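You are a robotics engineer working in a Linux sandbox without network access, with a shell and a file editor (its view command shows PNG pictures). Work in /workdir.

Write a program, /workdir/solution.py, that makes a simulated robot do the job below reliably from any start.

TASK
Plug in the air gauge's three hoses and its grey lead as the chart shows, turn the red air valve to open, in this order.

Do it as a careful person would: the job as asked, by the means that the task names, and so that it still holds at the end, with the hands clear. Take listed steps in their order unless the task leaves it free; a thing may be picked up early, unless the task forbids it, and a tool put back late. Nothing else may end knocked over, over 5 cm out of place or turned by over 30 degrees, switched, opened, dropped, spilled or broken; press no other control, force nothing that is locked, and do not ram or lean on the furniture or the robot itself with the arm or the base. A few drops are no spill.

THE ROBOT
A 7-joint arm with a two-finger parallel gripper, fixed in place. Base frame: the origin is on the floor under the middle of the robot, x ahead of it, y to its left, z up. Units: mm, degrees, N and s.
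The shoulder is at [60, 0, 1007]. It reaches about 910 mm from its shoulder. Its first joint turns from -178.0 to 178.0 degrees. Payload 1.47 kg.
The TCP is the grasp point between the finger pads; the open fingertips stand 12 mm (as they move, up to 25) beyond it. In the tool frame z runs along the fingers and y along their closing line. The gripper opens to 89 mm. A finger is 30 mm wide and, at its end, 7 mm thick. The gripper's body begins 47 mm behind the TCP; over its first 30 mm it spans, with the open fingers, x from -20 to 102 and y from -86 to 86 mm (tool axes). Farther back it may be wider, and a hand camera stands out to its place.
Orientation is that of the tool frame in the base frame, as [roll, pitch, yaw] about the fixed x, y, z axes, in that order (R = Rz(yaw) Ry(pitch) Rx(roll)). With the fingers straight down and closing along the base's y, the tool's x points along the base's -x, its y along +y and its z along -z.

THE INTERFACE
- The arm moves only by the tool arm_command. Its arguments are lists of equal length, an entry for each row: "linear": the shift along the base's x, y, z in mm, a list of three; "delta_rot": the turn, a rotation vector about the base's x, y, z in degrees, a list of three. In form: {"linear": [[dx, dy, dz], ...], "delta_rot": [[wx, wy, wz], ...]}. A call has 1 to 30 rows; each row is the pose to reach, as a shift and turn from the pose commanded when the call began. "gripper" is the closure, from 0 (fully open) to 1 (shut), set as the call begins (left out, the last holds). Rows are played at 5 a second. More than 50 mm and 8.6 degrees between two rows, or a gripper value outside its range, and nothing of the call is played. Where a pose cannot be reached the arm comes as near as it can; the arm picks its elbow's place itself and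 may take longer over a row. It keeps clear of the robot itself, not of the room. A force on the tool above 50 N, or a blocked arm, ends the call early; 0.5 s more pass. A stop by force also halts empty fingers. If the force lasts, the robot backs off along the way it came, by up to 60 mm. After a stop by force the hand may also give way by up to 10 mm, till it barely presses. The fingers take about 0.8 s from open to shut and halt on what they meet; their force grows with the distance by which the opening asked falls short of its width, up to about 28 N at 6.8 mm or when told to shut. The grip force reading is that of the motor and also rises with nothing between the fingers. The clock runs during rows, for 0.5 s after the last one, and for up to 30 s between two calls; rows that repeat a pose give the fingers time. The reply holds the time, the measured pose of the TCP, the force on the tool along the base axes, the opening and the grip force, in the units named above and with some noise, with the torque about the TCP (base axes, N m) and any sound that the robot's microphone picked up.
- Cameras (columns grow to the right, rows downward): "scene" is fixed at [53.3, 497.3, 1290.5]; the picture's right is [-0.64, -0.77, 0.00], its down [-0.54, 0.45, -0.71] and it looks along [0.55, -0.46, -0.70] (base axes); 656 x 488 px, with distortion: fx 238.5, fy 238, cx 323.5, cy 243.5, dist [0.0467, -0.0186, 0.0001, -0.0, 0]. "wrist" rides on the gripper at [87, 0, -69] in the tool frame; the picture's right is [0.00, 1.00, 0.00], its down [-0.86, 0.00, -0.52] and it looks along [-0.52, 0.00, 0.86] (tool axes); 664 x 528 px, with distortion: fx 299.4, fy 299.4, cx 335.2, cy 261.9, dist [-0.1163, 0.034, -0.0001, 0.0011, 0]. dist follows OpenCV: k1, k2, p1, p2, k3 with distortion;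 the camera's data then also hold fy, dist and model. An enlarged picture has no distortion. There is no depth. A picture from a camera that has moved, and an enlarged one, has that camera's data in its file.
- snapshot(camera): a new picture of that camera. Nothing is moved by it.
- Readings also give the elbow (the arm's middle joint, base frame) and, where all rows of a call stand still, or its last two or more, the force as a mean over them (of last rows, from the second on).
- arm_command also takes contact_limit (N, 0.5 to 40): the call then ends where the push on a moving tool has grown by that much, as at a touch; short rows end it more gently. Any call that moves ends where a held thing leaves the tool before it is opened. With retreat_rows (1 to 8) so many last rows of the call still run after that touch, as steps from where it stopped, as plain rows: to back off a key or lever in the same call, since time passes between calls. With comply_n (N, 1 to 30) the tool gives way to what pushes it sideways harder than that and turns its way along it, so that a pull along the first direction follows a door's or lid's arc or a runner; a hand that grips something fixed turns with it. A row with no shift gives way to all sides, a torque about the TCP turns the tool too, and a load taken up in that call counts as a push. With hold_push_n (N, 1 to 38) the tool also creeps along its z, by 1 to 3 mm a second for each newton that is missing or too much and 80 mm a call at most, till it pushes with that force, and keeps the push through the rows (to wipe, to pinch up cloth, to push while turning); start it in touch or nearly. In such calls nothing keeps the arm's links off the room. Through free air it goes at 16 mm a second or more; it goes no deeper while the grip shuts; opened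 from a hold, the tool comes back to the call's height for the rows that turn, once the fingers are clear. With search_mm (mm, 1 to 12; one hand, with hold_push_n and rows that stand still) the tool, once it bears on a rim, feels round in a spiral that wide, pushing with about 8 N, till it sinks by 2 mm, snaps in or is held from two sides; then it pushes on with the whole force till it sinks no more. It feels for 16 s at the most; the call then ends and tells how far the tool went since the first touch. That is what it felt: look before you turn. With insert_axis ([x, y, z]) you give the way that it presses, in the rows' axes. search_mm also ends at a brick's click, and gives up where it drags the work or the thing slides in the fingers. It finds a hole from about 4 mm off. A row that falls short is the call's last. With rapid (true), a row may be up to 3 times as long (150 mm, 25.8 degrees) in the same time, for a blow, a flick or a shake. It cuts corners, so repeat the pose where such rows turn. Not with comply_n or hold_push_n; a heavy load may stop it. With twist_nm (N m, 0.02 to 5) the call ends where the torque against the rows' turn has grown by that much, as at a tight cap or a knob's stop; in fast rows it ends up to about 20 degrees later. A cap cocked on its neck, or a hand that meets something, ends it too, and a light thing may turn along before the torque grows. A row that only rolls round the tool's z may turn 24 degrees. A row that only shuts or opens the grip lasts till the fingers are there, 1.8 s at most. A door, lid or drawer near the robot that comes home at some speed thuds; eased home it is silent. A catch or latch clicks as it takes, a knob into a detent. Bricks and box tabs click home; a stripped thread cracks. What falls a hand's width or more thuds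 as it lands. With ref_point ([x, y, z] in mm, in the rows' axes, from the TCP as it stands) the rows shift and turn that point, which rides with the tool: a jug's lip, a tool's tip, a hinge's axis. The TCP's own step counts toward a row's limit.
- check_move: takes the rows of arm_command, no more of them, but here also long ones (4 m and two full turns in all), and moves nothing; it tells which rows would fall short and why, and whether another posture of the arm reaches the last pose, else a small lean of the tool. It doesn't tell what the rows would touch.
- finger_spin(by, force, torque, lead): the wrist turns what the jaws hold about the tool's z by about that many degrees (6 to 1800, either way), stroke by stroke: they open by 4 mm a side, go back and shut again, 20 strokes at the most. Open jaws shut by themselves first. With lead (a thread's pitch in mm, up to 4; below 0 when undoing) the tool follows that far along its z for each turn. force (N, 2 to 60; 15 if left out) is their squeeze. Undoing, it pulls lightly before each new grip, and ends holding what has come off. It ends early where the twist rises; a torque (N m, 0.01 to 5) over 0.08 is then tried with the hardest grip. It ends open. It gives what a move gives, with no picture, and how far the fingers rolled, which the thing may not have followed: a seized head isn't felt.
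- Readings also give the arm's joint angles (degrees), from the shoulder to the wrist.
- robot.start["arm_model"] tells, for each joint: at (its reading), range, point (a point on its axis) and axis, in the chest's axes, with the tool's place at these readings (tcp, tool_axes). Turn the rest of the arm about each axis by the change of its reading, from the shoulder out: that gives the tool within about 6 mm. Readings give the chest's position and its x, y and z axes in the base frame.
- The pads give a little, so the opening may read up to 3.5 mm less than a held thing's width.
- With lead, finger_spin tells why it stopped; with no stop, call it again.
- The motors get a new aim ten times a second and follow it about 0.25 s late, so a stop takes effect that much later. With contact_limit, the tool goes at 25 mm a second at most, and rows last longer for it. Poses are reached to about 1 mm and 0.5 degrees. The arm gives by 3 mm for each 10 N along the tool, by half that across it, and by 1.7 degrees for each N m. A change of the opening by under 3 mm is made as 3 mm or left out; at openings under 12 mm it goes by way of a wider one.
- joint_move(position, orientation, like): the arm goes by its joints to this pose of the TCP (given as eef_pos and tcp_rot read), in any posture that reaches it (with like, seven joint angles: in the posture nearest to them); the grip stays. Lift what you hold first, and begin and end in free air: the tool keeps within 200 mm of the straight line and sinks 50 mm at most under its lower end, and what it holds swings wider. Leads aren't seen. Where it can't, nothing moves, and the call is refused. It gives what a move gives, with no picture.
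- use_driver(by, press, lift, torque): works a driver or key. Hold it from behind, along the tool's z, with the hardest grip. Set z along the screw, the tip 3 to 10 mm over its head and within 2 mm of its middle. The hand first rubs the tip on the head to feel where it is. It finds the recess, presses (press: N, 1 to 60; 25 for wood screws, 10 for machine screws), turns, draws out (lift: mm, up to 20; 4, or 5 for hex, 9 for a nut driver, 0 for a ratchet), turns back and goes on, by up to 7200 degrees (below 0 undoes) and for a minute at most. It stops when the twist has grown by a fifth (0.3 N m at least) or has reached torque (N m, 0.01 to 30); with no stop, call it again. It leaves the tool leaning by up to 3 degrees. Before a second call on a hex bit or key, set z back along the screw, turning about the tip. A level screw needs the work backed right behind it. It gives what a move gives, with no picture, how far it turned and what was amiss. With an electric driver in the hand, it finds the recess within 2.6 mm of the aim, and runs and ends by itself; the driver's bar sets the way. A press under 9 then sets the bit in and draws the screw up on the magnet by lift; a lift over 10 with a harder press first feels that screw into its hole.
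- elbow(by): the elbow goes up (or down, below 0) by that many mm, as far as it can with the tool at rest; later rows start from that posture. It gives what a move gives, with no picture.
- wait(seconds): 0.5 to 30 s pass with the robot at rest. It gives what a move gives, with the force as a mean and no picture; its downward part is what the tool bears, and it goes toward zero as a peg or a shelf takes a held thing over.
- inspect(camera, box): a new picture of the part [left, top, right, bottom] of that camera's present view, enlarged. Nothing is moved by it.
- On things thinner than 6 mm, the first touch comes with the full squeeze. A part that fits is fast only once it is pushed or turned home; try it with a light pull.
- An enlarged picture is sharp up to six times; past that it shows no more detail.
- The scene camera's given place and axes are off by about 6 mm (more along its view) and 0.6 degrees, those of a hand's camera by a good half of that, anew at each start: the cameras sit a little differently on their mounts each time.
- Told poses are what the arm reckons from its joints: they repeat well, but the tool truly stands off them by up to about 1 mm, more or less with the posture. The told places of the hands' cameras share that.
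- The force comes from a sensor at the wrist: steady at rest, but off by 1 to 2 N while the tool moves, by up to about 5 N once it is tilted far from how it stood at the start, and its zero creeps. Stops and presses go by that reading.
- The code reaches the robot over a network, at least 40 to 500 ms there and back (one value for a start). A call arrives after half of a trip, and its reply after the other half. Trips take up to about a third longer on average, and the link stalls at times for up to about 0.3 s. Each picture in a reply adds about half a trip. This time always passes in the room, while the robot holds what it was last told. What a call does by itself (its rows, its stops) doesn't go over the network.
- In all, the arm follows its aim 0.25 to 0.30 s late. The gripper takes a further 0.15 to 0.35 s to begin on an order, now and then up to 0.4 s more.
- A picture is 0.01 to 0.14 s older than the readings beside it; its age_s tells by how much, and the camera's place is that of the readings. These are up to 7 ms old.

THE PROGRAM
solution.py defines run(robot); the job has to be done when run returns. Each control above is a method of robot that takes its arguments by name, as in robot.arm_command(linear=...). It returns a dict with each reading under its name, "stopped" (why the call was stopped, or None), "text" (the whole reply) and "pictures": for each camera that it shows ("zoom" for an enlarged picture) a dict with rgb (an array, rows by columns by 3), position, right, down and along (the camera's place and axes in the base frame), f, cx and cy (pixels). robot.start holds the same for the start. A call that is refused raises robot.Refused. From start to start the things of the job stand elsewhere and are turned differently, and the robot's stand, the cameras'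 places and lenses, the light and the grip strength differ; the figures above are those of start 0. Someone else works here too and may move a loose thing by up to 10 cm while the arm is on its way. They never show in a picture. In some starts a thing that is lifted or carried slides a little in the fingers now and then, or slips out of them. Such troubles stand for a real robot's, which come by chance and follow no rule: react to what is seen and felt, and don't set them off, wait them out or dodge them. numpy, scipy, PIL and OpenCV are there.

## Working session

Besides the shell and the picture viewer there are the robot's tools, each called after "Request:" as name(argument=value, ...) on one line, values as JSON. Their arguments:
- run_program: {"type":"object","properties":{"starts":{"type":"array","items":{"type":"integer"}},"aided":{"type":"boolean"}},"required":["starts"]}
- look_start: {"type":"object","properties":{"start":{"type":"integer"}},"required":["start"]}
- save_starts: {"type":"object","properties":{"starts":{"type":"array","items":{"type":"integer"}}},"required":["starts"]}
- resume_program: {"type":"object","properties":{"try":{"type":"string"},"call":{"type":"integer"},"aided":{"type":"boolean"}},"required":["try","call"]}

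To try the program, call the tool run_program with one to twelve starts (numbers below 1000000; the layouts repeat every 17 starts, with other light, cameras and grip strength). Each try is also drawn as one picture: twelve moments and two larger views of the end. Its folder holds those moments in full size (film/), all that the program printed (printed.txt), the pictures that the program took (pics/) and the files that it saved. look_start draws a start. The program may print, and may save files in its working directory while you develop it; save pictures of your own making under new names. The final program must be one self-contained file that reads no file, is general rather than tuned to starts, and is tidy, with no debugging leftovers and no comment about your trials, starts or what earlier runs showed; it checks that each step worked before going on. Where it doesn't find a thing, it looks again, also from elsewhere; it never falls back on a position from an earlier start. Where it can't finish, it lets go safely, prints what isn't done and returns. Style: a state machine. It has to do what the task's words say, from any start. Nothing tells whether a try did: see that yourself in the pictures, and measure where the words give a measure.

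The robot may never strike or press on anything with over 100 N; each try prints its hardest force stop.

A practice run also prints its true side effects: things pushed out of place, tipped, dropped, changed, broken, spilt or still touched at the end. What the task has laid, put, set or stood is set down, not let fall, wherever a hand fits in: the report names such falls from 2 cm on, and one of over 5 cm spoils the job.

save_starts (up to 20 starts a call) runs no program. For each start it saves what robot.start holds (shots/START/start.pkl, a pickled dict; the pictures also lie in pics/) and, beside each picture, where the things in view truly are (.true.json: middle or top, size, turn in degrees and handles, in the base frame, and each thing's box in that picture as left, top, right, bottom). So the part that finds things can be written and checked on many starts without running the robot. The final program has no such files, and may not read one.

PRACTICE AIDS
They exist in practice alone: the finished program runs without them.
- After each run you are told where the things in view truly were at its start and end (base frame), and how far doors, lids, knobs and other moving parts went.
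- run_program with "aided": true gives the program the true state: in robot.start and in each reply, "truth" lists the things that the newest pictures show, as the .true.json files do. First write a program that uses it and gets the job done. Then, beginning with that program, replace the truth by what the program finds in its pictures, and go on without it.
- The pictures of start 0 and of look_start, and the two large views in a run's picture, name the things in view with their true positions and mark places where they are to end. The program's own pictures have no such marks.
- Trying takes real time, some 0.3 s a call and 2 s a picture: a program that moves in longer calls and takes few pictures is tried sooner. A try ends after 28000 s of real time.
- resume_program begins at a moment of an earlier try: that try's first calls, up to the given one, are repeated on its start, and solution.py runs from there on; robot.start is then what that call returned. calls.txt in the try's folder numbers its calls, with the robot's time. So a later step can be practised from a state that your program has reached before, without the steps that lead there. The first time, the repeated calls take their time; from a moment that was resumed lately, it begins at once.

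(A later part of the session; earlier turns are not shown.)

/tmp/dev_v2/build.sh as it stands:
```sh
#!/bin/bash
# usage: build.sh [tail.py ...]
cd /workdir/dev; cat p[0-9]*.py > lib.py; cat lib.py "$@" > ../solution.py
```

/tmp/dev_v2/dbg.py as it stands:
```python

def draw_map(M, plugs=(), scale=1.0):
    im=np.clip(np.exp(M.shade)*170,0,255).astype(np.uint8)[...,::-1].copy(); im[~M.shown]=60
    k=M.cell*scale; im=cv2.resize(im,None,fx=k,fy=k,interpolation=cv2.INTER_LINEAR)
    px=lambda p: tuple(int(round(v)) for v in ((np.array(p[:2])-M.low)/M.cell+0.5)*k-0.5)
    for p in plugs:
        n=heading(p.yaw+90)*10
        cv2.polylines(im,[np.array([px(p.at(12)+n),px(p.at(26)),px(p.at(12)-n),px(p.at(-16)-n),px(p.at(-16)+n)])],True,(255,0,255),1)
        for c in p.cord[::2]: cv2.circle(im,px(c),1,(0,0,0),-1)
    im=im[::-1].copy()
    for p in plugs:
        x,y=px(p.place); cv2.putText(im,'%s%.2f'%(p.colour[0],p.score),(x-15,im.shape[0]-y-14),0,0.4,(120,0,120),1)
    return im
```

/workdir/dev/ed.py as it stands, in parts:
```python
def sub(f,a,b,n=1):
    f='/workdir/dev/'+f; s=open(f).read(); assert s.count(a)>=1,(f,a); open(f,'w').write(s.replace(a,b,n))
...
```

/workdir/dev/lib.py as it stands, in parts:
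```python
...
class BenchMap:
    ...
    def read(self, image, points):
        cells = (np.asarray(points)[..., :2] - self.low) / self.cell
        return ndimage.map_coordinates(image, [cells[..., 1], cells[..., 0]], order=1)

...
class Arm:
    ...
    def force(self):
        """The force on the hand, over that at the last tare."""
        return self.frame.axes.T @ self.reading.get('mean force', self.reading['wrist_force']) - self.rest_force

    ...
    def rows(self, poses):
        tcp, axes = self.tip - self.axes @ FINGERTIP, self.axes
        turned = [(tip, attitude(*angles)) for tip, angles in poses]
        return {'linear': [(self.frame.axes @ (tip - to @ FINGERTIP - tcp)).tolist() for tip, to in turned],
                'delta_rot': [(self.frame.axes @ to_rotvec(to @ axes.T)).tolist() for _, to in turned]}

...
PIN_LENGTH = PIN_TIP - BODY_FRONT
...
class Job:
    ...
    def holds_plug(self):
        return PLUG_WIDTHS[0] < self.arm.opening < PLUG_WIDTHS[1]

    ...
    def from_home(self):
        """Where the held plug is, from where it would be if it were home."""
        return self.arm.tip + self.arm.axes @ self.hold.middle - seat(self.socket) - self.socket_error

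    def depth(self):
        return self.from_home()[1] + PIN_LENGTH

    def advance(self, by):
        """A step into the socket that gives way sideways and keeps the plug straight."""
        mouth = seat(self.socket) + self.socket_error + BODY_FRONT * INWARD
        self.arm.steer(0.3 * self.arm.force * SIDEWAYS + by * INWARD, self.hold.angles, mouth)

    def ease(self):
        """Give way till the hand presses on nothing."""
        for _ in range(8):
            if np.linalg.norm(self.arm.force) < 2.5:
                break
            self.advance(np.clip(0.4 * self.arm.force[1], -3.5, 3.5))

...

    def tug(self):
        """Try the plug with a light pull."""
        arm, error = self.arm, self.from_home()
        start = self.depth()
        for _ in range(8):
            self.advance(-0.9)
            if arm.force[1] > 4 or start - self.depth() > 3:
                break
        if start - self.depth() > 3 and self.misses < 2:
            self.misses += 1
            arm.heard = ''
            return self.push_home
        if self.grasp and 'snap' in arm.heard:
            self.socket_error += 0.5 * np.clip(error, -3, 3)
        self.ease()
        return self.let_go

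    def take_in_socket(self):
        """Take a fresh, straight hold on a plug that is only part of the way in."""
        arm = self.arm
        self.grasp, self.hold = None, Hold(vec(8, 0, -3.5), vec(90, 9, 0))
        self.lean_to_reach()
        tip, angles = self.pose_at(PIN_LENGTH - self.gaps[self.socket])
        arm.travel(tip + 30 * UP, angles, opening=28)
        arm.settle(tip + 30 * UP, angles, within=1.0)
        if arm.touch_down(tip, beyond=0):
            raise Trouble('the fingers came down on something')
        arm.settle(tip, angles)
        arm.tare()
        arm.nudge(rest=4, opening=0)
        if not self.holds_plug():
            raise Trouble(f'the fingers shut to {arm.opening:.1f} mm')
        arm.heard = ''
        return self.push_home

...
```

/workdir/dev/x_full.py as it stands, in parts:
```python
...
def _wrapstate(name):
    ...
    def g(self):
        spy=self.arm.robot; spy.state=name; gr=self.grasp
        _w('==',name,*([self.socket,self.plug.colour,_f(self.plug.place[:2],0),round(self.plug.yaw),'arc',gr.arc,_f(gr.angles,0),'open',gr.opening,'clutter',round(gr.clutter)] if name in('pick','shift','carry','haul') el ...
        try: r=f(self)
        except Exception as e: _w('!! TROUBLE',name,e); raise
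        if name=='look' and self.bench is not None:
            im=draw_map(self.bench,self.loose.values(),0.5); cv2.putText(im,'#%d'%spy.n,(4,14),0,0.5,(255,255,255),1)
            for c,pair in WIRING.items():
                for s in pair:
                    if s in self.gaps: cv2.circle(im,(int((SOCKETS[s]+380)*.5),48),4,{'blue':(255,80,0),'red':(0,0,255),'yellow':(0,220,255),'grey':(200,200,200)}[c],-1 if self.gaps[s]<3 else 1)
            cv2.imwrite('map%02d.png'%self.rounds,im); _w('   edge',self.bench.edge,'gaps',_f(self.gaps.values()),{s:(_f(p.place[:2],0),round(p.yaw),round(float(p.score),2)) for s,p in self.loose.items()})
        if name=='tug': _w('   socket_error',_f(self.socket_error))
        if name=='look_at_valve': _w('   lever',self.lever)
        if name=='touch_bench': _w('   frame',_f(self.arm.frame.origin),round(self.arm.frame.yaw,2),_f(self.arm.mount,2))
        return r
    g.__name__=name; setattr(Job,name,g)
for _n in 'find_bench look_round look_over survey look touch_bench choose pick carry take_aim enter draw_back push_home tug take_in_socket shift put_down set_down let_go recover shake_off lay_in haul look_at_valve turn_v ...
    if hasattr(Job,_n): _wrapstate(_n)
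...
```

```bash
cd /workdir && cat dev/ed.py; grep -ln "def tug" dev/p*.py; python3 - <<'E'
p='dev/p7_job.py'; s=open(p).read()
old=s[s.index('    def tug(self):'):s.index('    def take_in_socket(self):')]
new='''    def tug(self):
        """Try the plug with a light pull."""
        arm, start = self.arm, self.depth()
        for _ in range(8):
            self.advance(-0.9)
            if arm.force[1] > 4 or start - self.depth() > 3:
                break
        if start - self.depth() > 3 and self.misses < 2:
            self.misses += 1
            arm.heard = ''
            return self.push_home
        return self.press_flush

    def press_flush(self):
        """A plug may snap in short of its stop: end with a push that is firm enough to get it there."""
        arm = self.arm
        for _ in range(12):
            if -arm.force[1] > 14 or self.depth() > PIN_LENGTH + 7:
                break
            self.advance(2.5 if -arm.force[1] < 7 else 1.5)
        self.ease()
        if self.grasp and 'snap' in arm.heard:
            self.socket_error += 0.5 * np.clip(self.from_home(), -3, 3)
        return self.let_go

'''
open(p,'w').write(s.replace(old,new))
p='dev/x_full.py'; s=open(p).read()
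s=s.replace("push_home tug take_in_socket","push_home tug press_flush take_in_socket").replace("if name=='tug'","if name=='press_flush'")
open(p,'w').write(s)
E
dev/build.sh dbg.py x_full.py; diff dev/lib.py backup/final_042.py
```

```text
def sub(f,a,b,n=1):
    f='/workdir/dev/'+f; s=open(f).read(); assert s.count(a)>=1,(f,a); open(f,'w').write(s.replace(a,b,n))
def cut(f,a,z,b):
    f='/workdir/dev/'+f; s=open(f).read(); i=s.index(a); j=s.index(z,i) if z else len(s); open(f,'w').write(s[:i]+b+s[j:])
dev/p7_job.py
1416c1416,1417
<         arm, start = self.arm, self.depth()
---
>         arm, error = self.arm, self.from_home()
>         start = self.depth()
1425,1434d1425
<         return self.press_flush
< 
<     def press_flush(self):
<         """A plug may snap in short of its stop: end with a push that is firm enough to get it there."""
<         arm = self.arm
<         for _ in range(12):
<             if -arm.force[1] > 14 or self.depth() > PIN_LENGTH + 7:
<                 break
<             self.advance(2.5 if -arm.force[1] < 7 else 1.5)
<         self.ease()
1436c1427,1428
<             self.socket_error += 0.5 * np.clip(self.from_home(), -3, 3)
---
>             self.socket_error += 0.5 * np.clip(error, -3, 3)
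>         self.ease()
```

Request:
run_program(starts=[706,723,413,622])

```text
start 706: the program ran to its end; ended at 817 s after 545 calls; force stops 0; side effects: none; picture: runs/046_start706/film.png
truly, at the start (base frame, mm): blue hose middle [235.0, 409.0, 743.0]; blue hose plug middle [2.0, 394.0, 747.0], turned 94.0 degrees; blue hose plug middle [469.0, 424.0, 747.0], turned 94.0 degrees; red hose middle [10.0, 538.0, 743.0]; red hose plug middle [-219.0, 587.0, 747.0], turned 78.0 degrees; red hose plug middle [239.0, 488.0, 747.0], turned 78.0 degrees; yellow hose middle [577.0, 481.0, 743.0]; yellow hose plug middle [349.0, 533.0, 747.0], turned 77.0 degrees; yellow hose plug middle [805.0, 428.0, 747.0], turned 77.0 degrees; grey lead middle [373.0, 469.0, 743.0]; grey lead plug middle [139.0, 482.0, 747.0], turned 87.0 degrees; grey lead plug middle [606.0, 456.0, 747.0], turned 87.0 degrees; red air valve middle [24.0, 662.0, 825.0], turned to 0.0 degrees (shut 0.0, open 90.0)
truly, at the end (base frame, mm): blue hose middle [119.0, 437.0, 760.0]; blue hose plug middle [25.0, 553.0, 780.0], turned 0.0 degrees; blue hose plug middle [218.0, 553.0, 780.0], turned -180.0 degrees; red hose middle [202.0, 434.0, 758.0]; red hose plug middle [125.0, 553.0, 780.0], turned -1.0 degrees; red hose plug middle [273.0, 553.0, 780.0], turned -180.0 degrees; yellow hose middle [410.0, 434.0, 760.0]; yellow hose plug middle [383.0, 553.0, 780.0], turned -1.0 degrees; yellow hose plug middle [475.0, 553.0, 780.0], turned -180.0 degrees; grey lead middle [449.0, 444.0, 758.0]; grey lead plug middle [328.0, 553.0, 780.0], turned -1.0 degrees; grey lead plug middle [575.0, 553.0, 780.0], turned -180.0 degrees; red air valve middle [26.0, 662.0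, 825.0], turned to 90.0 degrees (shut 0.0, open 90.0)
truly, parts that move: red air valve turns from 0 (shut) to 90 (open) degrees: 0 at the start, 0 to 90 on the way, 90 at the end
all is plugged in and the air is on

start 723: the program ran to its end; ended at 827 s after 550 calls; force stops 0; side effects: none; picture: runs/046_start723/film.png
truly, at the start (base frame, mm): blue hose middle [235.0, 409.0, 743.0]; blue hose plug middle [2.0, 394.0, 747.0], turned 94.0 degrees; blue hose plug middle [469.0, 424.0, 747.0], turned 94.0 degrees; red hose middle [10.0, 538.0, 743.0]; red hose plug middle [-219.0, 587.0, 747.0], turned 78.0 degrees; red hose plug middle [239.0, 488.0, 747.0], turned 78.0 degrees; yellow hose middle [577.0, 481.0, 743.0]; yellow hose plug middle [349.0, 533.0, 747.0], turned 77.0 degrees; yellow hose plug middle [805.0, 428.0, 747.0], turned 77.0 degrees; grey lead middle [373.0, 469.0, 743.0]; grey lead plug middle [139.0, 482.0, 747.0], turned 87.0 degrees; grey lead plug middle [606.0, 456.0, 747.0], turned 87.0 degrees; red air valve middle [24.0, 662.0, 825.0], turned to 0.0 degrees (shut 0.0, open 90.0)
truly, at the end (base frame, mm): blue hose middle [119.0, 437.0, 760.0]; blue hose plug middle [25.0, 553.0, 780.0], turned 0.0 degrees; blue hose plug middle [218.0, 553.0, 780.0], turned -180.0 degrees; red hose middle [198.0, 435.0, 758.0]; red hose plug middle [125.0, 553.0, 780.0], turned 0.0 degrees; red hose plug middle [273.0, 553.0, 780.0], turned -180.0 degrees; yellow hose middle [411.0, 433.0, 760.0]; yellow hose plug middle [383.0, 553.0, 780.0], turned 0.0 degrees; yellow hose plug middle [475.0, 553.0, 780.0], turned -180.0 degrees; grey lead middle [449.0, 445.0, 759.0]; grey lead plug middle [328.0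, 553.0, 780.0], turned 0.0 degrees; grey lead plug middle [575.0, 553.0, 780.0], turned -180.0 degrees; red air valve middle [26.0, 662.0, 825.0], turned to 90.0 degrees (shut 0.0, open 90.0)
truly, parts that move: red air valve turns from 0 (shut) to 90 (open) degrees: 0 at the start, 0 to 90 on the way, 90 at the end
all is plugged in and the air is on

start 413: the program ran to its end; ended at 1181 s after 634 calls; force stops 0; side effects: none; picture: runs/046_start413/film.png
truly, at the start (base frame, mm): blue hose middle [355.0, 249.0, 743.0]; blue hose plug middle [168.0, 390.0, 747.0], turned 52.0 degrees; blue hose plug middle [547.0, 114.0, 747.0], turned 53.0 degrees; red hose middle [410.0, 340.0, 743.0]; red hose plug middle [234.0, 494.0, 747.0], turned 49.0 degrees; red hose plug middle [585.0, 185.0, 747.0], turned 49.0 degrees; yellow hose middle [557.0, 81.0, 743.0]; yellow hose plug middle [432.0, 279.0, 747.0], turned 32.0 degrees; yellow hose plug middle [682.0, -117.0, 747.0], turned 32.0 degrees; grey lead middle [644.0, 34.0, 743.0]; grey lead plug middle [495.0, 214.0, 747.0], turned 40.0 degrees; grey lead plug middle [794.0, -146.0, 747.0], turned 40.0 degrees; red air valve middle [485.0, 522.0, 825.0], turned to 0.0 degrees (shut 0.0, open 90.0)
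truly, at the end (base frame, mm): blue hose middle [392.0, 296.0, 760.0]; blue hose plug middle [409.0, 444.0, 780.0], turned -46.0 degrees; blue hose plug middle [545.0, 308.0, 780.0], turned 134.0 degrees; red hose middle [449.0, 236.0, 758.0]; red hose plug middle [479.0, 373.0, 780.0], turned -45.0 degrees; red hose plug middle [584.0, 269.0, 780.0], turned 136.0 degrees; yellow hose middle [597.0, 86.0, 761.0]; yellow hose plug middle [661.0, 191.0, 780.0], turned -46.0 degrees; yellow hose plug middle [727.0, 126.0, 780.0], turned 135.0 degrees; grey lead middle [633.0, 68.0, 758.0]; grey lead plug middle [622.0, 230.0, 780.0], turned -45.0 degrees; grey lead plug middle [797.0, 55.0, 780.0], turned 135.0 degrees; red air valve middle [486.0, 520.0, 825.0], turned to 90.0 degrees (shut 0.0, open 90.0)
truly, parts that move: red air valve turns from 0 (shut) to 90 (open) degrees: 0 at the start, 0 to 90 on the way, 90 at the end
all is plugged in and the air is on

start 622: the program ran to its end; ended at 1111 s after 635 calls; force stops 0; side effects: none; picture: runs/046_start622/film.png
truly, at the start (base frame, mm): blue hose middle [214.0, 365.0, 745.0]; blue hose plug middle [-19.0, 390.0, 747.0], turned 86.0 degrees; blue hose plug middle [446.0, 336.0, 747.0], turned 84.0 degrees; red hose middle [99.0, 462.0, 743.0]; red hose plug middle [-134.0, 435.0, 747.0], turned 96.0 degrees; red hose plug middle [331.0, 487.0, 747.0], turned 96.0 degrees; yellow hose middle [487.0, 380.0, 744.0]; yellow hose plug middle [271.0, 460.0, 747.0], turned 60.0 degrees; yellow hose plug middle [717.0, 342.0, 747.0], turned 85.0 degrees; grey lead middle [367.0, 387.0, 743.0]; grey lead plug middle [140.0, 337.0, 747.0], turned 98.0 degrees; grey lead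 plug middle [595.0, 439.0, 747.0], turned 102.0 degrees; red air valve middle [24.0, 612.0, 825.0], turned to 0.0 degrees (shut 0.0, open 90.0)
truly, at the end (base frame, mm): blue hose middle [119.0, 386.0, 760.0]; blue hose plug middle [26.0, 503.0, 780.0], turned 1.0 degrees; blue hose plug middle [218.0, 503.0, 780.0], turned 180.0 degrees; red hose middle [197.0, 385.0, 759.0]; red hose plug middle [125.0, 503.0, 780.0], turned -1.0 degrees; red hose plug middle [273.0, 503.0, 780.0], turned -180.0 degrees; yellow hose middle [425.0, 380.0, 760.0]; yellow hose plug middle [383.0, 503.0, 780.0], turned 0.0 degrees; yellow hose plug middle [475.0, 503.0, 780.0], turned -180.0 degrees; grey lead middle [449.0, 395.0, 761.0]; grey lead plug middle [328.0, 503.0, 780.0], turned 1.0 degrees; grey lead plug middle [575.0, 503.0, 780.0], turned 179.0 degrees; red air valve middle [26.0, 612.0, 825.0], turned to 90.0 degrees (shut 0.0, open 90.0)
truly, parts that move: red air valve turns from 0 (shut) to 90 (open) degrees: 0 at the start, 0 to 90 on the way, 90 at the end
all is plugged in and the air is on
```

```bash
cd /workdir; python3 - <<'E'
import re,glob,numpy as np
for d in sorted(glob.glob('runs/046*')):
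    L=open(d+'/log.txt').read().splitlines(); on=False; prev=None
    print(d)
    for l in L:
        if l.startswith('=='):
            if on: print('  before d %.1f | '%d0+' '.join('%.0f/%.1f'%r for r in rows),'w',w, 'lat %.1f'%lat)
            on=l.startswith('== press_flush'); rows=[]; d0=prev; lat=0
        elif l.startswith('  #'):
            m=re.search(r'F \[(\S+) (\S+) (\S+)\] w (\S+) d (\S+)',l)
            if m:
                prev=float(m.group(5)); w=m.group(4)
                if on: rows.append((-float(m.group(2)),prev)); lat=max(lat,np.hypot(float(m.group(1)),float(m.group(3))))
    print([l for l in L if 'TROUBLE' in l or 'take_in_socket' in l])
    print([l[:80] for l in L if 'gaps' in l][-1])
E
```

```text
runs/046_start413
  before d 12.5 | -1/12.5 3/12.5 8/12.6 10/12.6 11/12.6 12/12.6 14/12.6 7/12.6 2/12.6 2/12.6 1/12.6 3/12.6 1/12.6 2/12.6 0/12.6 w 14.4 lat 4.4
  before d 11.4 | 1/11.4 4/11.5 8/11.6 10/11.5 12/11.6 12/11.6 14/11.6 7/11.6 2/11.6 2/11.5 2/11.6 2/11.5 2/11.5 1/11.5 w 16.1 lat 4.9
  before d 14.4 | -1/14.4 4/14.4 10/14.5 10/14.5 11/14.5 15/14.5 8/16.9 2/17.3 -2/17.2 -0/17.3 -0/17.3 2/16.9 0/16.9 w 7.9 lat 5.9
  before d 18.6 | 1/18.6 6/18.7 10/18.6 12/18.6 15/18.6 9/18.6 2/18.5 3/18.5 1/18.6 1/18.5 w 10.3 lat 3.3
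  before d 14.8 | 2/14.9 7/14.9 11/15.0 15/15.1 4/15.0 2/15.0 2/15.0 2/15.0 0/14.9 w 14.9 lat 4.5
  before d 12.3 | 3/12.2 7/12.2 10/12.4 13/12.4 16/12.5 7/12.5 1/12.3 4/12.3 3/12.3 0/12.4 1/12.4 w 16.3 lat 6.0
  before d 15.3 | 0/15.4 4/15.4 10/15.3 12/15.4 12/15.4 16/15.5 6/15.5 3/15.4 3/15.5 2/15.5 1/15.5 1/15.5 w 14.4 lat 5.0
  before d 15.3 | 2/15.2 6/15.3 9/15.3 13/15.4 14/15.3 5/15.3 3/15.3 3/15.3 2/15.3 1/15.3 w 14.9 lat 4.7
  before d 10.2 | 2/10.2 6/10.1 9/10.3 10/10.3 12/10.3 14/10.4 6/10.3 2/10.2 3/10.2 2/10.3 2/10.2 2/10.1 0/10.2 w 16.3 lat 5.1
['== take_in_socket readout KEY', '== take_in_socket palm button IN']
   edge -265.0 gaps [-0.2 1.8 0.0 2.0 2.0 3.0 3.0 5.4] {}
runs/046_start622
  before d 14.6 | -1/14.6 4/14.6 7/14.7 10/14.7 11/14.7 15/14.8 6/14.6 2/14.7 2/14.7 2/14.7 3/14.7 2/14.7 1/14.7 w 16.4 lat 4.7
  before d 13.2 | -0/13.3 4/13.2 9/13.4 8/13.6 10/13.7 13/13.7 16/13.8 6/13.7 2/13.8 3/13.7 2/13.8 2/13.7 3/13.7 1/13.7 w 16.4 lat 5.3
  before d 13.2 | 0/13.2 4/13.2 8/13.3 9/13.4 12/13.4 14/13.4 6/13.4 1/13.3 3/13.4 3/13.3 1/13.3 1/13.3 w 16.4 lat 5.7
  before d 14.2 | 0/14.1 3/14.1 6/14.2 12/14.3 14/14.3 15/14.3 6/14.4 4/14.4 1/14.3 3/14.4 2/14.3 1/14.3 1/14.3 w 15.2 lat 5.3
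  before d 12.7 | 3/12.7 6/12.7 10/13.0 13/12.9 14/12.9 16/12.9 8/12.9 3/12.9 3/12.9 2/13.0 2/13.0 -1/12.9 w 16.4 lat 4.8
  before d 13.1 | -0/13.2 5/13.1 9/13.2 10/13.3 13/13.3 14/13.3 6/13.3 3/13.2 3/13.3 2/13.3 1/13.3 1/13.3 w 15.5 lat 4.7
  before d 15.6 | 0/15.6 4/15.6 6/15.6 10/15.7 13/15.7 14/15.7 15/15.7 9/15.7 2/15.7 2/15.7 3/15.6 2/15.7 2/15.7 -0/15.7 1/15.6 w 16.4 lat 5.5
  before d 15.4 | 1/15.4 5/15.4 8/15.5 9/15.4 10/15.5 11/15.6 15/15.6 6/15.5 3/15.5 1/15.5 1/15.5 3/15.5 1/15.5 2/15.5 2/15.5 w 15.5 lat 4.8
[]
   edge -262.5 gaps [0.2 -0.5 0.2 -0.5 -0.5 -1.0 -0.5 -1.0] {}
runs/046_start706
  before d 14.3 | 0/14.2 4/14.3 7/14.4 10/14.6 12/14.6 15/14.6 7/14.6 3/14.6 1/14.7 3/14.6 1/14.6 2/14.6 1/14.6 w 14.7 lat 3.6
  before d 13.2 | -2/13.1 2/13.1 7/13.2 9/13.3 11/13.5 13/13.6 15/13.5 7/13.5 3/13.6 2/13.5 1/13.6 2/13.5 2/13.5 1/13.6 w 14.4 lat 5.0
  before d 14.3 | 1/14.3 5/14.2 8/14.3 11/14.4 12/14.4 16/14.3 6/14.3 2/14.3 3/14.3 2/14.3 0/14.3 1/14.3 w 14.4 lat 4.6
  before d 13.4 | 0/13.4 5/13.5 9/13.6 10/13.5 13/13.6 16/13.5 5/13.5 3/13.5 2/13.5 2/13.5 2/13.5 1/13.5 0/13.4 w 16.3 lat 5.2
  before d 13.6 | 1/13.5 4/13.6 11/13.6 11/13.7 13/13.7 17/13.7 9/13.7 2/13.7 5/13.7 2/13.6 2/13.7 w 16.3 lat 7.3
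  before d 14.0 | 1/14.0 5/14.0 8/14.0 12/14.0 13/14.1 15/14.0 7/14.0 3/14.1 3/14.1 3/14.0 1/14.0 1/14.1 w 16.3 lat 4.3
  before d 13.5 | 0/13.5 5/13.5 8/13.6 10/13.6 10/13.6 12/13.7 14/13.6 6/13.6 2/13.6 1/13.6 2/13.6 3/13.6 -0/13.5 3/13.5 1/13.6 w 16.3 lat 5.2
  before d 13.8 | 2/14.1 6/14.1 8/14.2 9/14.3 11/14.5 12/14.6 14/14.6 7/14.6 3/14.6 1/14.5 2/14.6 1/14.5 1/14.5 2/14.5 1/14.6 w 16.3 lat 5.4
[]
   edge -261.25 gaps [-0.5 -0.5 -0.8 -0.5 -0.5 -0.5 -0.5 -0.4] {}
runs/046_start723
  before d 14.7 | 1/14.7 6/14.7 9/14.7 10/14.8 11/14.8 14/14.8 14/14.8 8/14.9 1/14.8 2/14.8 1/14.8 3/14.8 2/14.8 2/14.8 -0/14.8 w 15.2 lat 5.0
  before d 14.0 | 1/13.9 5/14.0 8/14.0 9/14.0 14/14.1 15/14.1 4/14.0 2/14.0 3/14.1 3/14.1 0/14.1 1/14.1 w 15.6 lat 4.9
  before d 13.9 | 0/13.9 6/13.9 10/14.0 12/14.1 13/14.0 17/14.0 6/14.0 2/13.9 2/13.9 3/13.9 1/13.9 -0/13.9 1/13.9 w 16.5 lat 4.8
  before d 13.9 | 1/13.9 4/14.0 10/14.1 11/14.1 13/14.1 17/14.1 7/14.1 3/14.1 3/14.0 2/14.0 1/14.0 2/14.0 w 16.5 lat 5.5
  before d 14.4 | 1/14.4 6/14.5 9/14.5 13/14.5 13/14.5 17/14.5 6/14.6 3/14.5 3/14.5 3/14.5 1/14.5 3/14.5 -1/14.5 1/14.5 w 16.5 lat 4.9
  before d 13.6 | 0/13.6 4/13.7 12/13.8 12/13.7 15/13.7 4/13.7 3/13.7 2/13.8 2/13.8 2/13.7 -2/13.7 w 16.5 lat 6.4
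  before d 13.6 | -0/13.6 4/13.6 8/13.7 11/13.7 11/13.7 13/13.7 14/13.7 8/13.7 1/13.6 2/13.7 1/13.6 2/13.6 1/13.7 1/13.6 0/13.6 w 16.5 lat 6.1
  before d 14.2 | 1/14.2 5/14.2 8/14.3 9/14.3 10/14.3 13/14.3 15/14.4 7/14.3 1/14.3 3/14.3 1/14.3 2/14.2 w 16.5 lat 5.7
[]
   edge -262.5 gaps [0.0 0.0 0.0 0.0 -0.5 0.0 0.7 0.4] {}
```

```bash
cd /workdir && n=$(grep -n "w 7.9" runs/046_start413/log.txt | head -1 | cut -d: -f1); sed -n "$((n-48)),$((n+48))p" runs/046_start413/log.txt | sed 's/ J \[[^]]*\]//' | cut -c1-150
```

```text
  #214 t425 [-39.4 -172.6 225.4] [90.3 16.0 -0.1] F [0.1 -0.2 0.1] w 88.3  
  #216 t428 [270.0 -173.4 226.0] [90.1 16.0 -0.0] F [0.1 -0.1 0.3] w 88.3  
  #218 t432 [579.6 -172.7 225.0] [90.1 15.9 0.0] F [0.2 -0.0 0.1] w 88.3  
   edge -265.0 gaps [2.0 3.0] {'supply OUT': ('[-277 -151]', 176, 0.95), 'readout AIR': ('[181 -97]', 18, 0.96), 'ring gauge IN': ('[-223 -56]', 183, 
== choose
== pick readout KEY grey [220 -107] 175 arc 0 [175 9 0] open 28 clutter 0
  #220 t437 [292.5 -112.5 95.0] [175.1 11.9 0.1] F [0.2 0.2 0.3] w 28.1  
  #223 t440 [226.7 -108.6 26.0] [174.6 9.2 0.0] F [0.2 -0.0 0.0] w 28.1  
  #224 t442 [227.0 -108.6 26.2] [174.5 9.2 -0.1] F [-0.0 0.0 0.2] w 28.1  
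  #225 t445 [226.6 -107.9 2.1] [174.6 9.2 0.0] F [0.0 -0.1 0.4] w 28.1  stopped in row 12: the force on the tool changed by as much 
  #226 t447 [226.8 -107.7 2.4] [174.5 9.2 -0.1] F [0.1 -0.1 0.7] w 16.3  
== carry readout KEY grey [219 -107] 175 arc 0 [175 9 0] open 28 clutter 0
  #227 t452 [302.2 -92.7 49.7] [90.2 9.0 0.1] F [0.2 0.2 -0.1] w 16.8  
== take_aim
   fit [8.5 0.9 -1.8 10.1 0.8 0.3] 0.68 guess [8.1 -0.0 -3.7] 9.2
== enter
  #229 t456 [301.3 -50.1 35.4] [89.0 9.5 0.0] F [0.6 -0.4 -0.4] w 16.8 d -14.1 e [-0.3 -0.0] T [0.03 0.10 0.03] 
  #230 t457 [302.1 -44.9 35.4] [89.0 9.9 -0.1] F [0.3 -0.2 -0.3] w 16.8 d -8.9 e [0.5 0.1] T [0.01 0.06 0.02] 
  #231 t458 [301.6 -40.6 35.5] [89.6 9.4 0.0] F [0.3 -0.2 -0.4] w 16.8 d -4.5 e [-0.1 0.1] T [0.01 0.08 0.02] 
  #232 t460 [301.6 -40.7 35.5] [89.6 9.4 0.0] F [0.4 -0.2 -0.4] w 16.8 d -4.7 e [-0.1 0.1] T [0.03 0.10 0.03] 
  #233 t463 [301.8 -31.1 35.1] [89.0 9.5 0.0] F [-0.8 -5.5 0.3] w 16.3 d 4.9 e [0.2 -0.3] T [-0.11 0.05 0.03] 
  #234 t465 [301.8 -31.1 35.1] [89.0 9.6 0.0] F [-0.8 -5.5 0.4] w 16.3 d 5.0 e [0.2 -0.3] T [-0.09 0.05 0.04] 
== push_home
  #235 t466 [301.9 -28.1 35.1] [88.8 9.6 -0.1] F [-0.1 -5.0 0.0] w 16.3 d 7.9 e [0.3 -0.3] T [-0.08 0.03 0.01] 
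  #236 t468 [302.0 -26.9 35.4] [89.4 9.2 0.6] F [-1.7 -8.8 2.1] w 16.3 d 9.2 e [0.3 -0.1] T [-0.12 0.09 0.07] 
  #237 t469 [302.1 -26.4 35.2] [89.3 9.4 0.1] F [-2.1 -11.9 3.2] w 16.3 d 9.7 e [0.4 -0.2] T [-0.12 0.08 0.08] 
  #238 t471 [302.0 -25.9 35.2] [89.0 9.5 0.1] F [-1.4 -13.7 2.7] w 16.3 d 10.1 e [0.3 -0.2] T [-0.20 0.07 0.06] 
  #239 t472 [301.9 -25.3 35.3] [88.9 9.3 0.1] F [-0.7 -15.1 2.0] w 16.3 d 10.7 e [0.3 -0.1] T [-0.23 0.07 0.04] 
  #240 t474 [302.1 -21.5 35.0] [89.2 9.9 -0.3] F [0.0 -10.3 -0.1] w 16.3 d 14.5 e [0.4 -0.3] T [-0.28 0.07 0.03]  heard: snap
  #241 t476 [302.0 -21.6 35.0] [89.2 10.2 -0.5] F [2.6 -1.7 -3.5] w 16.3 d 14.4 e [0.3 -0.3] T [-0.21 -0.03 -0.05] 
  #242 t477 [302.1 -21.6 35.1] [89.5 9.8 0.0] F [1.0 -3.3 -1.8] w 16.3 d 14.4 e [0.4 -0.2] T [-0.16 -0.01 -0.03] 
  #243 t479 [301.9 -21.6 35.3] [89.2 9.5 -0.1] F [1.9 -1.3 -2.6] w 16.3 d 14.4 e [0.2 -0.1] T [-0.11 0.00 -0.05] 
  #244 t480 [301.9 -21.5 35.3] [89.1 9.9 0.2] F [2.0 -0.2 -2.6] w 16.3 d 14.5 e [0.2 -0.0] T [-0.14 -0.01 -0.04] 
  #245 t482 [302.0 -21.6 35.2] [89.2 10.0 0.2] F [0.7 -1.0 -0.4] w 16.3 d 14.4 e [0.3 -0.1] T [-0.10 0.01 0.00] 
== tug
  #246 t483 [302.0 -21.6 35.5] [89.2 9.5 -0.2] F [0.1 -0.4 0.8] w 16.3 d 14.4 e [0.3 0.1] T [0.01 0.05 0.02] 
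  #247 t485 [302.0 -21.7 35.4] [89.3 9.8 0.3] F [-0.2 2.9 -0.2] w 16.3 d 14.4 e [0.4 0.1] T [0.04 0.04 0.03] 
  #248 t486 [302.0 -21.6 35.4] [89.2 9.9 -0.3] F [1.3 4.9 -1.4] w 16.3 d 14.4 e [0.3 0.1] T [0.01 0.01 -0.03] 
== press_flush
  #249 t488 [302.2 -21.6 35.7] [89.3 9.6 0.3] F [-1.5 0.9 1.2] w 16.3 d 14.4 e [0.5 0.3] T [-0.01 0.11 0.07] 
  #250 t489 [302.0 -21.7 35.8] [89.0 9.3 -0.1] F [-2.4 -3.6 2.8] w 16.3 d 14.4 e [0.3 0.4] T [-0.02 0.06 0.10] 
  #251 t491 [302.0 -21.6 35.8] [89.1 9.3 0.1] F [-3.3 -9.7 4.9] w 16.3 d 14.5 e [0.3 0.4] T [-0.06 0.11 0.14] 
  #252 t492 [302.0 -21.6 35.9] [89.0 9.1 0.0] F [-2.2 -10.2 2.8] w 16.3 d 14.5 e [0.3 0.4] T [-0.10 0.13 0.14] 
  #253 t494 [302.1 -21.5 35.8] [89.3 9.3 0.0] F [-1.5 -11.2 1.8] w 16.3 d 14.5 e [0.4 0.4] T [-0.20 0.09 0.12] 
  #254 t496 [302.1 -21.6 35.9] [89.2 9.2 -0.0] F [-2.0 -15.4 3.4] w 16.3 d 14.5 e [0.4 0.4] T [-0.20 0.08 0.14] 
  #255 t497 [302.4 -19.1 42.0] [88.9 10.2 -0.4] F [-0.1 -7.5 4.7] w 11.5 d 16.9 e [0.7 6.7] T [-0.22 0.05 0.02] 
  #256 t499 [302.1 -18.7 44.8] [89.1 10.4 -0.2] F [0.6 -1.6 5.0] w 8.4 d 17.3 e [0.5 9.5] T [-0.10 0.03 0.01] 
  #257 t500 [302.0 -18.8 45.2] [89.5 10.2 0.1] F [1.9 1.7 2.7] w 8.4 d 17.2 e [0.3 9.8] T [-0.01 -0.04 -0.02] 
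  #258 t502 [301.7 -18.7 45.2] [89.1 9.7 -0.1] F [2.3 0.5 2.2] w 7.9 d 17.3 e [-0.0 9.8] T [-0.01 -0.06 -0.03] 
  #259 t503 [301.6 -18.8 45.2] [89.3 9.6 0.0] F [2.2 0.1 2.5] w 7.9 d 17.3 e [-0.1 9.8] T [-0.06 -0.06 -0.02] 
  #260 t505 [301.6 -19.1 45.4] [89.3 9.4 0.1] F [1.3 -1.8 2.0] w 7.9 d 16.9 e [-0.1 10.0] T [-0.08 -0.02 -0.01] 
  #261 t506 [301.5 -19.1 45.5] [89.3 9.6 0.0] F [2.1 -0.0 0.9] w 7.9 d 16.9 e [-0.1 10.1] T [-0.06 -0.02 -0.02] 
   socket_error [0.1 -0.5 0.1]
== let_go
  #262 t508 [301.5 -19.1 45.6] [89.3 9.6 0.0] F [0.2 0.2 0.7] w 19.7  
  #263 t510 [301.1 -22.6 65.4] [89.3 9.6 0.0] F [-0.6 0.3 0.3] w 19.7  
  #264 t512 [300.9 -21.9 150.1] [89.3 9.6 0.0] F [-0.5 0.5 0.3] w 19.7  
== look
  #265 t515 [580.2 -173.1 225.2] [89.7 16.2 0.3] F [-0.1 0.2 0.4] w 88.3  
  #267 t518 [269.4 -172.1 226.1] [90.0 16.0 -0.4] F [-0.2 0.2 0.5] w 88.3  
  #269 t521 [-39.5 -173.4 225.5] [90.1 16.0 0.1] F [-0.1 0.2 0.4] w 88.3  
   edge -265.0 gaps [2.0 3.0 3.5] {'supply OUT': ('[-277 -151]', 175, 0.95), 'readout AIR': ('[181 -97]', 18, 0.96), 'ring gauge IN': ('[-223 -56]', 1
== choose
== take_in_socket readout KEY
  #271 t526 [302.7 -23.4 65.1] [90.2 9.0 0.3] F [-0.4 0.2 0.6] w 28.3 d 10.5 e [0.1 29.7] T [-0.04 0.02 0.01] 
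  #272 t528 [302.6 -23.2 65.4] [90.3 9.1 0.3] F [-0.3 0.2 0.4] w 28.3 d 10.6 e [0.0 30.0] T [-0.01 0.04 0.01] 
  #273 t531 [302.6 -22.6 35.0] [90.3 9.0 0.3] F [-0.2 -0.2 0.1] w 28.3 d 11.3 e [0.0 -0.4] T [-0.01 0.01 0.00] 
  #274 t532 [302.5 -23.8 36.2] [89.7 8.9 -0.2] F [-0.1 0.1 0.0] w 28.3 d 10.0 e [-0.1 0.8] T [-0.04 0.02 0.01] 
  #275 t533 [302.5 -23.5 35.3] [89.8 9.1 0.3] F [-0.1 0.1 0.0] w 28.3 d 10.3 e [-0.0 -0.1] T [-0.03 0.03 0.01] 
  #276 t535 [302.6 -23.6 35.3] [89.8 9.1 0.3] F [-0.1 0.1 -0.0] w 28.3 d 10.2 e [0.0 -0.1] T [-0.03 0.06 0.01] 
  #277 t538 [303.1 -23.5 36.5] [89.9 9.1 0.2] F [0.3 -0.5 1.4] w 16.3 d 10.3 e [0.5 1.1] T [0.01 0.04 -0.07] 
== push_home
  #278 t539 [303.2 -23.5 36.4] [89.8 8.9 0.3] F [-0.1 -4.9 3.9] w 16.3 d 10.4 e [0.7 1.0] T [-0.09 0.02 -0.05] 
  #279 t541 [303.5 -23.5 36.5] [90.1 8.2 0.0] F [-1.7 -10.2 5.3] w 16.3 d 10.4 e [0.9 1.1] T [-0.15 0.08 -0.01] 
  #280 t542 [303.5 -23.5 36.3] [89.9 8.4 -0.1] F [-0.9 -10.8 3.1] w 16.3 d 10.4 e [0.8 0.9] T [-0.29 0.07 -0.06] 
  #281 t544 [303.5 -23.5 36.2] [89.9 8.6 -0.1] F [-0.9 -14.2 2.9] w 16.3 d 10.3 e [0.8 0.8] T [-0.36 0.02 -0.06] 
  #282 t545 [303.6 -23.6 36.7] [90.1 8.7 0.4] F [-2.0 -18.3 4.8] w 16.3 d 10.3 e [1.0 1.3] T [-0.41 0.09 -0.03] 
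  #283 t547 [303.3 -23.5 36.6] [89.5 8.8 -0.2] F [-0.5 -18.8 2.5] w 16.3 d 10.3 e [0.8 1.2] T [-0.47 0.02 -0.06] 
  #284 t548 [303.4 -23.4 36.7] [89.9 8.8 0.3] F [-1.5 -23.0 4.3] w 16.3 d 10.4 e [0.9 1.3] T [-0.56 0.01 -0.06] 
  #285 t550 [303.1 -21.7 37.8] [89.7 8.5 -0.1] F [-0.9 -23.6 3.1] w 15.6 d 12.2 e [0.5 2.4] T [-0.58 0.10 -0.06] 
  #286 t551 [303.3 -21.7 37.8] [90.0 8.5 -0.1] F [-1.3 -25.7 4.2] w 15.6 d 12.2 e [0.6 2.4] T [-0.66 0.11 -0.08] 
  #287 t553 [302.7 -15.3 42.6] [90.4 9.6 0.1] F [-1.7 -22.7 5.6] w 11.5 d 18.5 e [0.0 7.3] T [-0.59 0.08 -0.02] 
  #288 t554 [302.2 -15.2 43.0] [89.8 9.9 -0.2] F [1.7 -11.6 1.1] w 11.5 d 18.6 e [-0.4 7.8] T [-0.28 -0.04 -0.03] 
  #289 t556 [302.2 -15.3 43.2] [89.9 9.7 -0.2] F [2.6 -5.0 -2.2] w 11.5 d 18.5 e [-0.5 8.0] T [-0.18 -0.03 -0.08] 
  #290 t558 [302.2 -15.3 43.3] [90.0 9.7 -0.3] F [3.0 -0.5 -4.0] w 11.5 d 18.5 e [-0.5 8.1] T [-0.09 0.01 -0.09] 
  #291 t559 [302.3 -15.3 43.6] [90.4 9.1 0.3] F [1.3 -3.0 -2.0] w 11.5 d 18.5 e [-0.4 8.2] T [-0.06 -0.02 -0.11] 
  #292 t561 [301.8 -15.1 43.6] [90.3 9.3 -0.3] F [1.3 -2.4 -2.3] w 11.5 d 18.7 e [-0.9 8.3] T [-0.12 -0.01 -0.05] 
  #293 t562 [301.8 -15.2 43.8] [90.2 9.1 0.2] F [0.9 -0.6 -2.6] w 11.3 d 18.7 e [-0.9 8.4] T [-0.08 0.01 -0.04] 
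  #294 t564 [301.9 -15.1 43.8] [90.3 9.2 0.3] F [-1.9 -0.9 -0.6] w 11.3 d 18.7 e [-0.8 8.5] T [-0.02 0.05 0.02] 
== tug
  #295 t565 [302.0 -15.2 43.8] [89.9 9.3 -0.3] F [-0.4 1.6 0.5] w 11.3 d 18.6 e [-0.6 8.5] T [0.04 0.01 0.02] 
  #296 t567 [301.9 -15.2 43.9] [89.8 9.2 -0.3] F [1.0 5.5 -1.0] w 11.3 d 18.6 e [-0.7 8.6] T [0.13 -0.01 0.00] 
== press_flush
  #297 t568 [302.1 -15.3 43.2] [89.8 8.7 0.4] F [-0.8 -1.4 1.6] w 11.3 d 18.6 e [-0.5 7.8] T [-0.08 0.01 0.01] 
  #298 t570 [302.1 -15.2 43.2] [90.0 8.3 0.1] F [-0.6 -5.9 1.3] w 11.3 d 18.7 e [-0.5 7.8] T [-0.19 0.05 0.04] 
  #299 t571 [302.6 -15.3 43.1] [89.9 8.3 0.1] F [-1.3 -10.2 2.9] w 10.8 d 18.6 e [0.0 7.7] T [-0.29 0.07 0.02] 
  #300 t573 [302.6 -15.3 43.2] [90.2 8.7 0.0] F [-1.3 -11.5 2.7] w 10.8 d 18.6 e [-0.0 7.8] T [-0.37 0.07 -0.01] 
```

```bash
cd /workdir && python3 - <<'E'
import sys; sys.path.insert(0,'dev')
from ed import sub
sub('p7_job.py',"        if self.grasp and 'snap' in arm.heard:\n            self.socket_error","        if self.grasp and 'snap' in arm.heard and self.holds_plug():\n            self.socket_error")
E
dev/build.sh; cmp solution.py dev/lib.py && cp solution.py backup/final_047.py; diff solution.py backup/final_042.py; awk 'length>120' solution.py | wc -l; tail -4 solution.py; python3 -c "import ast;ast.parse(open('solution.py').read())"; python3 -c "print([(s,s%17) for s in range(816,840)])"
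```

```text
1416c1416,1417
<         arm, start = self.arm, self.depth()
---
>         arm, error = self.arm, self.from_home()
>         start = self.depth()
1425,1433c1426,1427
<         return self.press_flush
< 
<     def press_flush(self):
<         """A plug may snap in short of its stop: end with a push that is firm enough to get it there."""
<         arm = self.arm
<         for _ in range(12):
<             if -arm.force[1] > 14 or self.depth() > PIN_LENGTH + 7:
<                 break
<             self.advance(2.5 if -arm.force[1] < 7 else 1.5)
---
>         if self.grasp and 'snap' in arm.heard:
>             self.socket_error += 0.5 * np.clip(error, -3, 3)
1435,1436d1428
<         if self.grasp and 'snap' in arm.heard and self.holds_plug():
<             self.socket_error += 0.5 * np.clip(self.from_home(), -3, 3)
0


def run(robot):
    Job(robot).run()
[(816, 0), (817, 1), (818, 2), (819, 3), (820, 4), (821, 5), (822, 6), (823, 7), (824, 8), (825, 9), (826, 10), (827, 11), (828, 12), (829, 13), (830, 14), (831, 15), (832, 16), (833, 0), (834, 1), (835, 2), (836, 3), (837, 4), (838, 5), (839, 6)]
```

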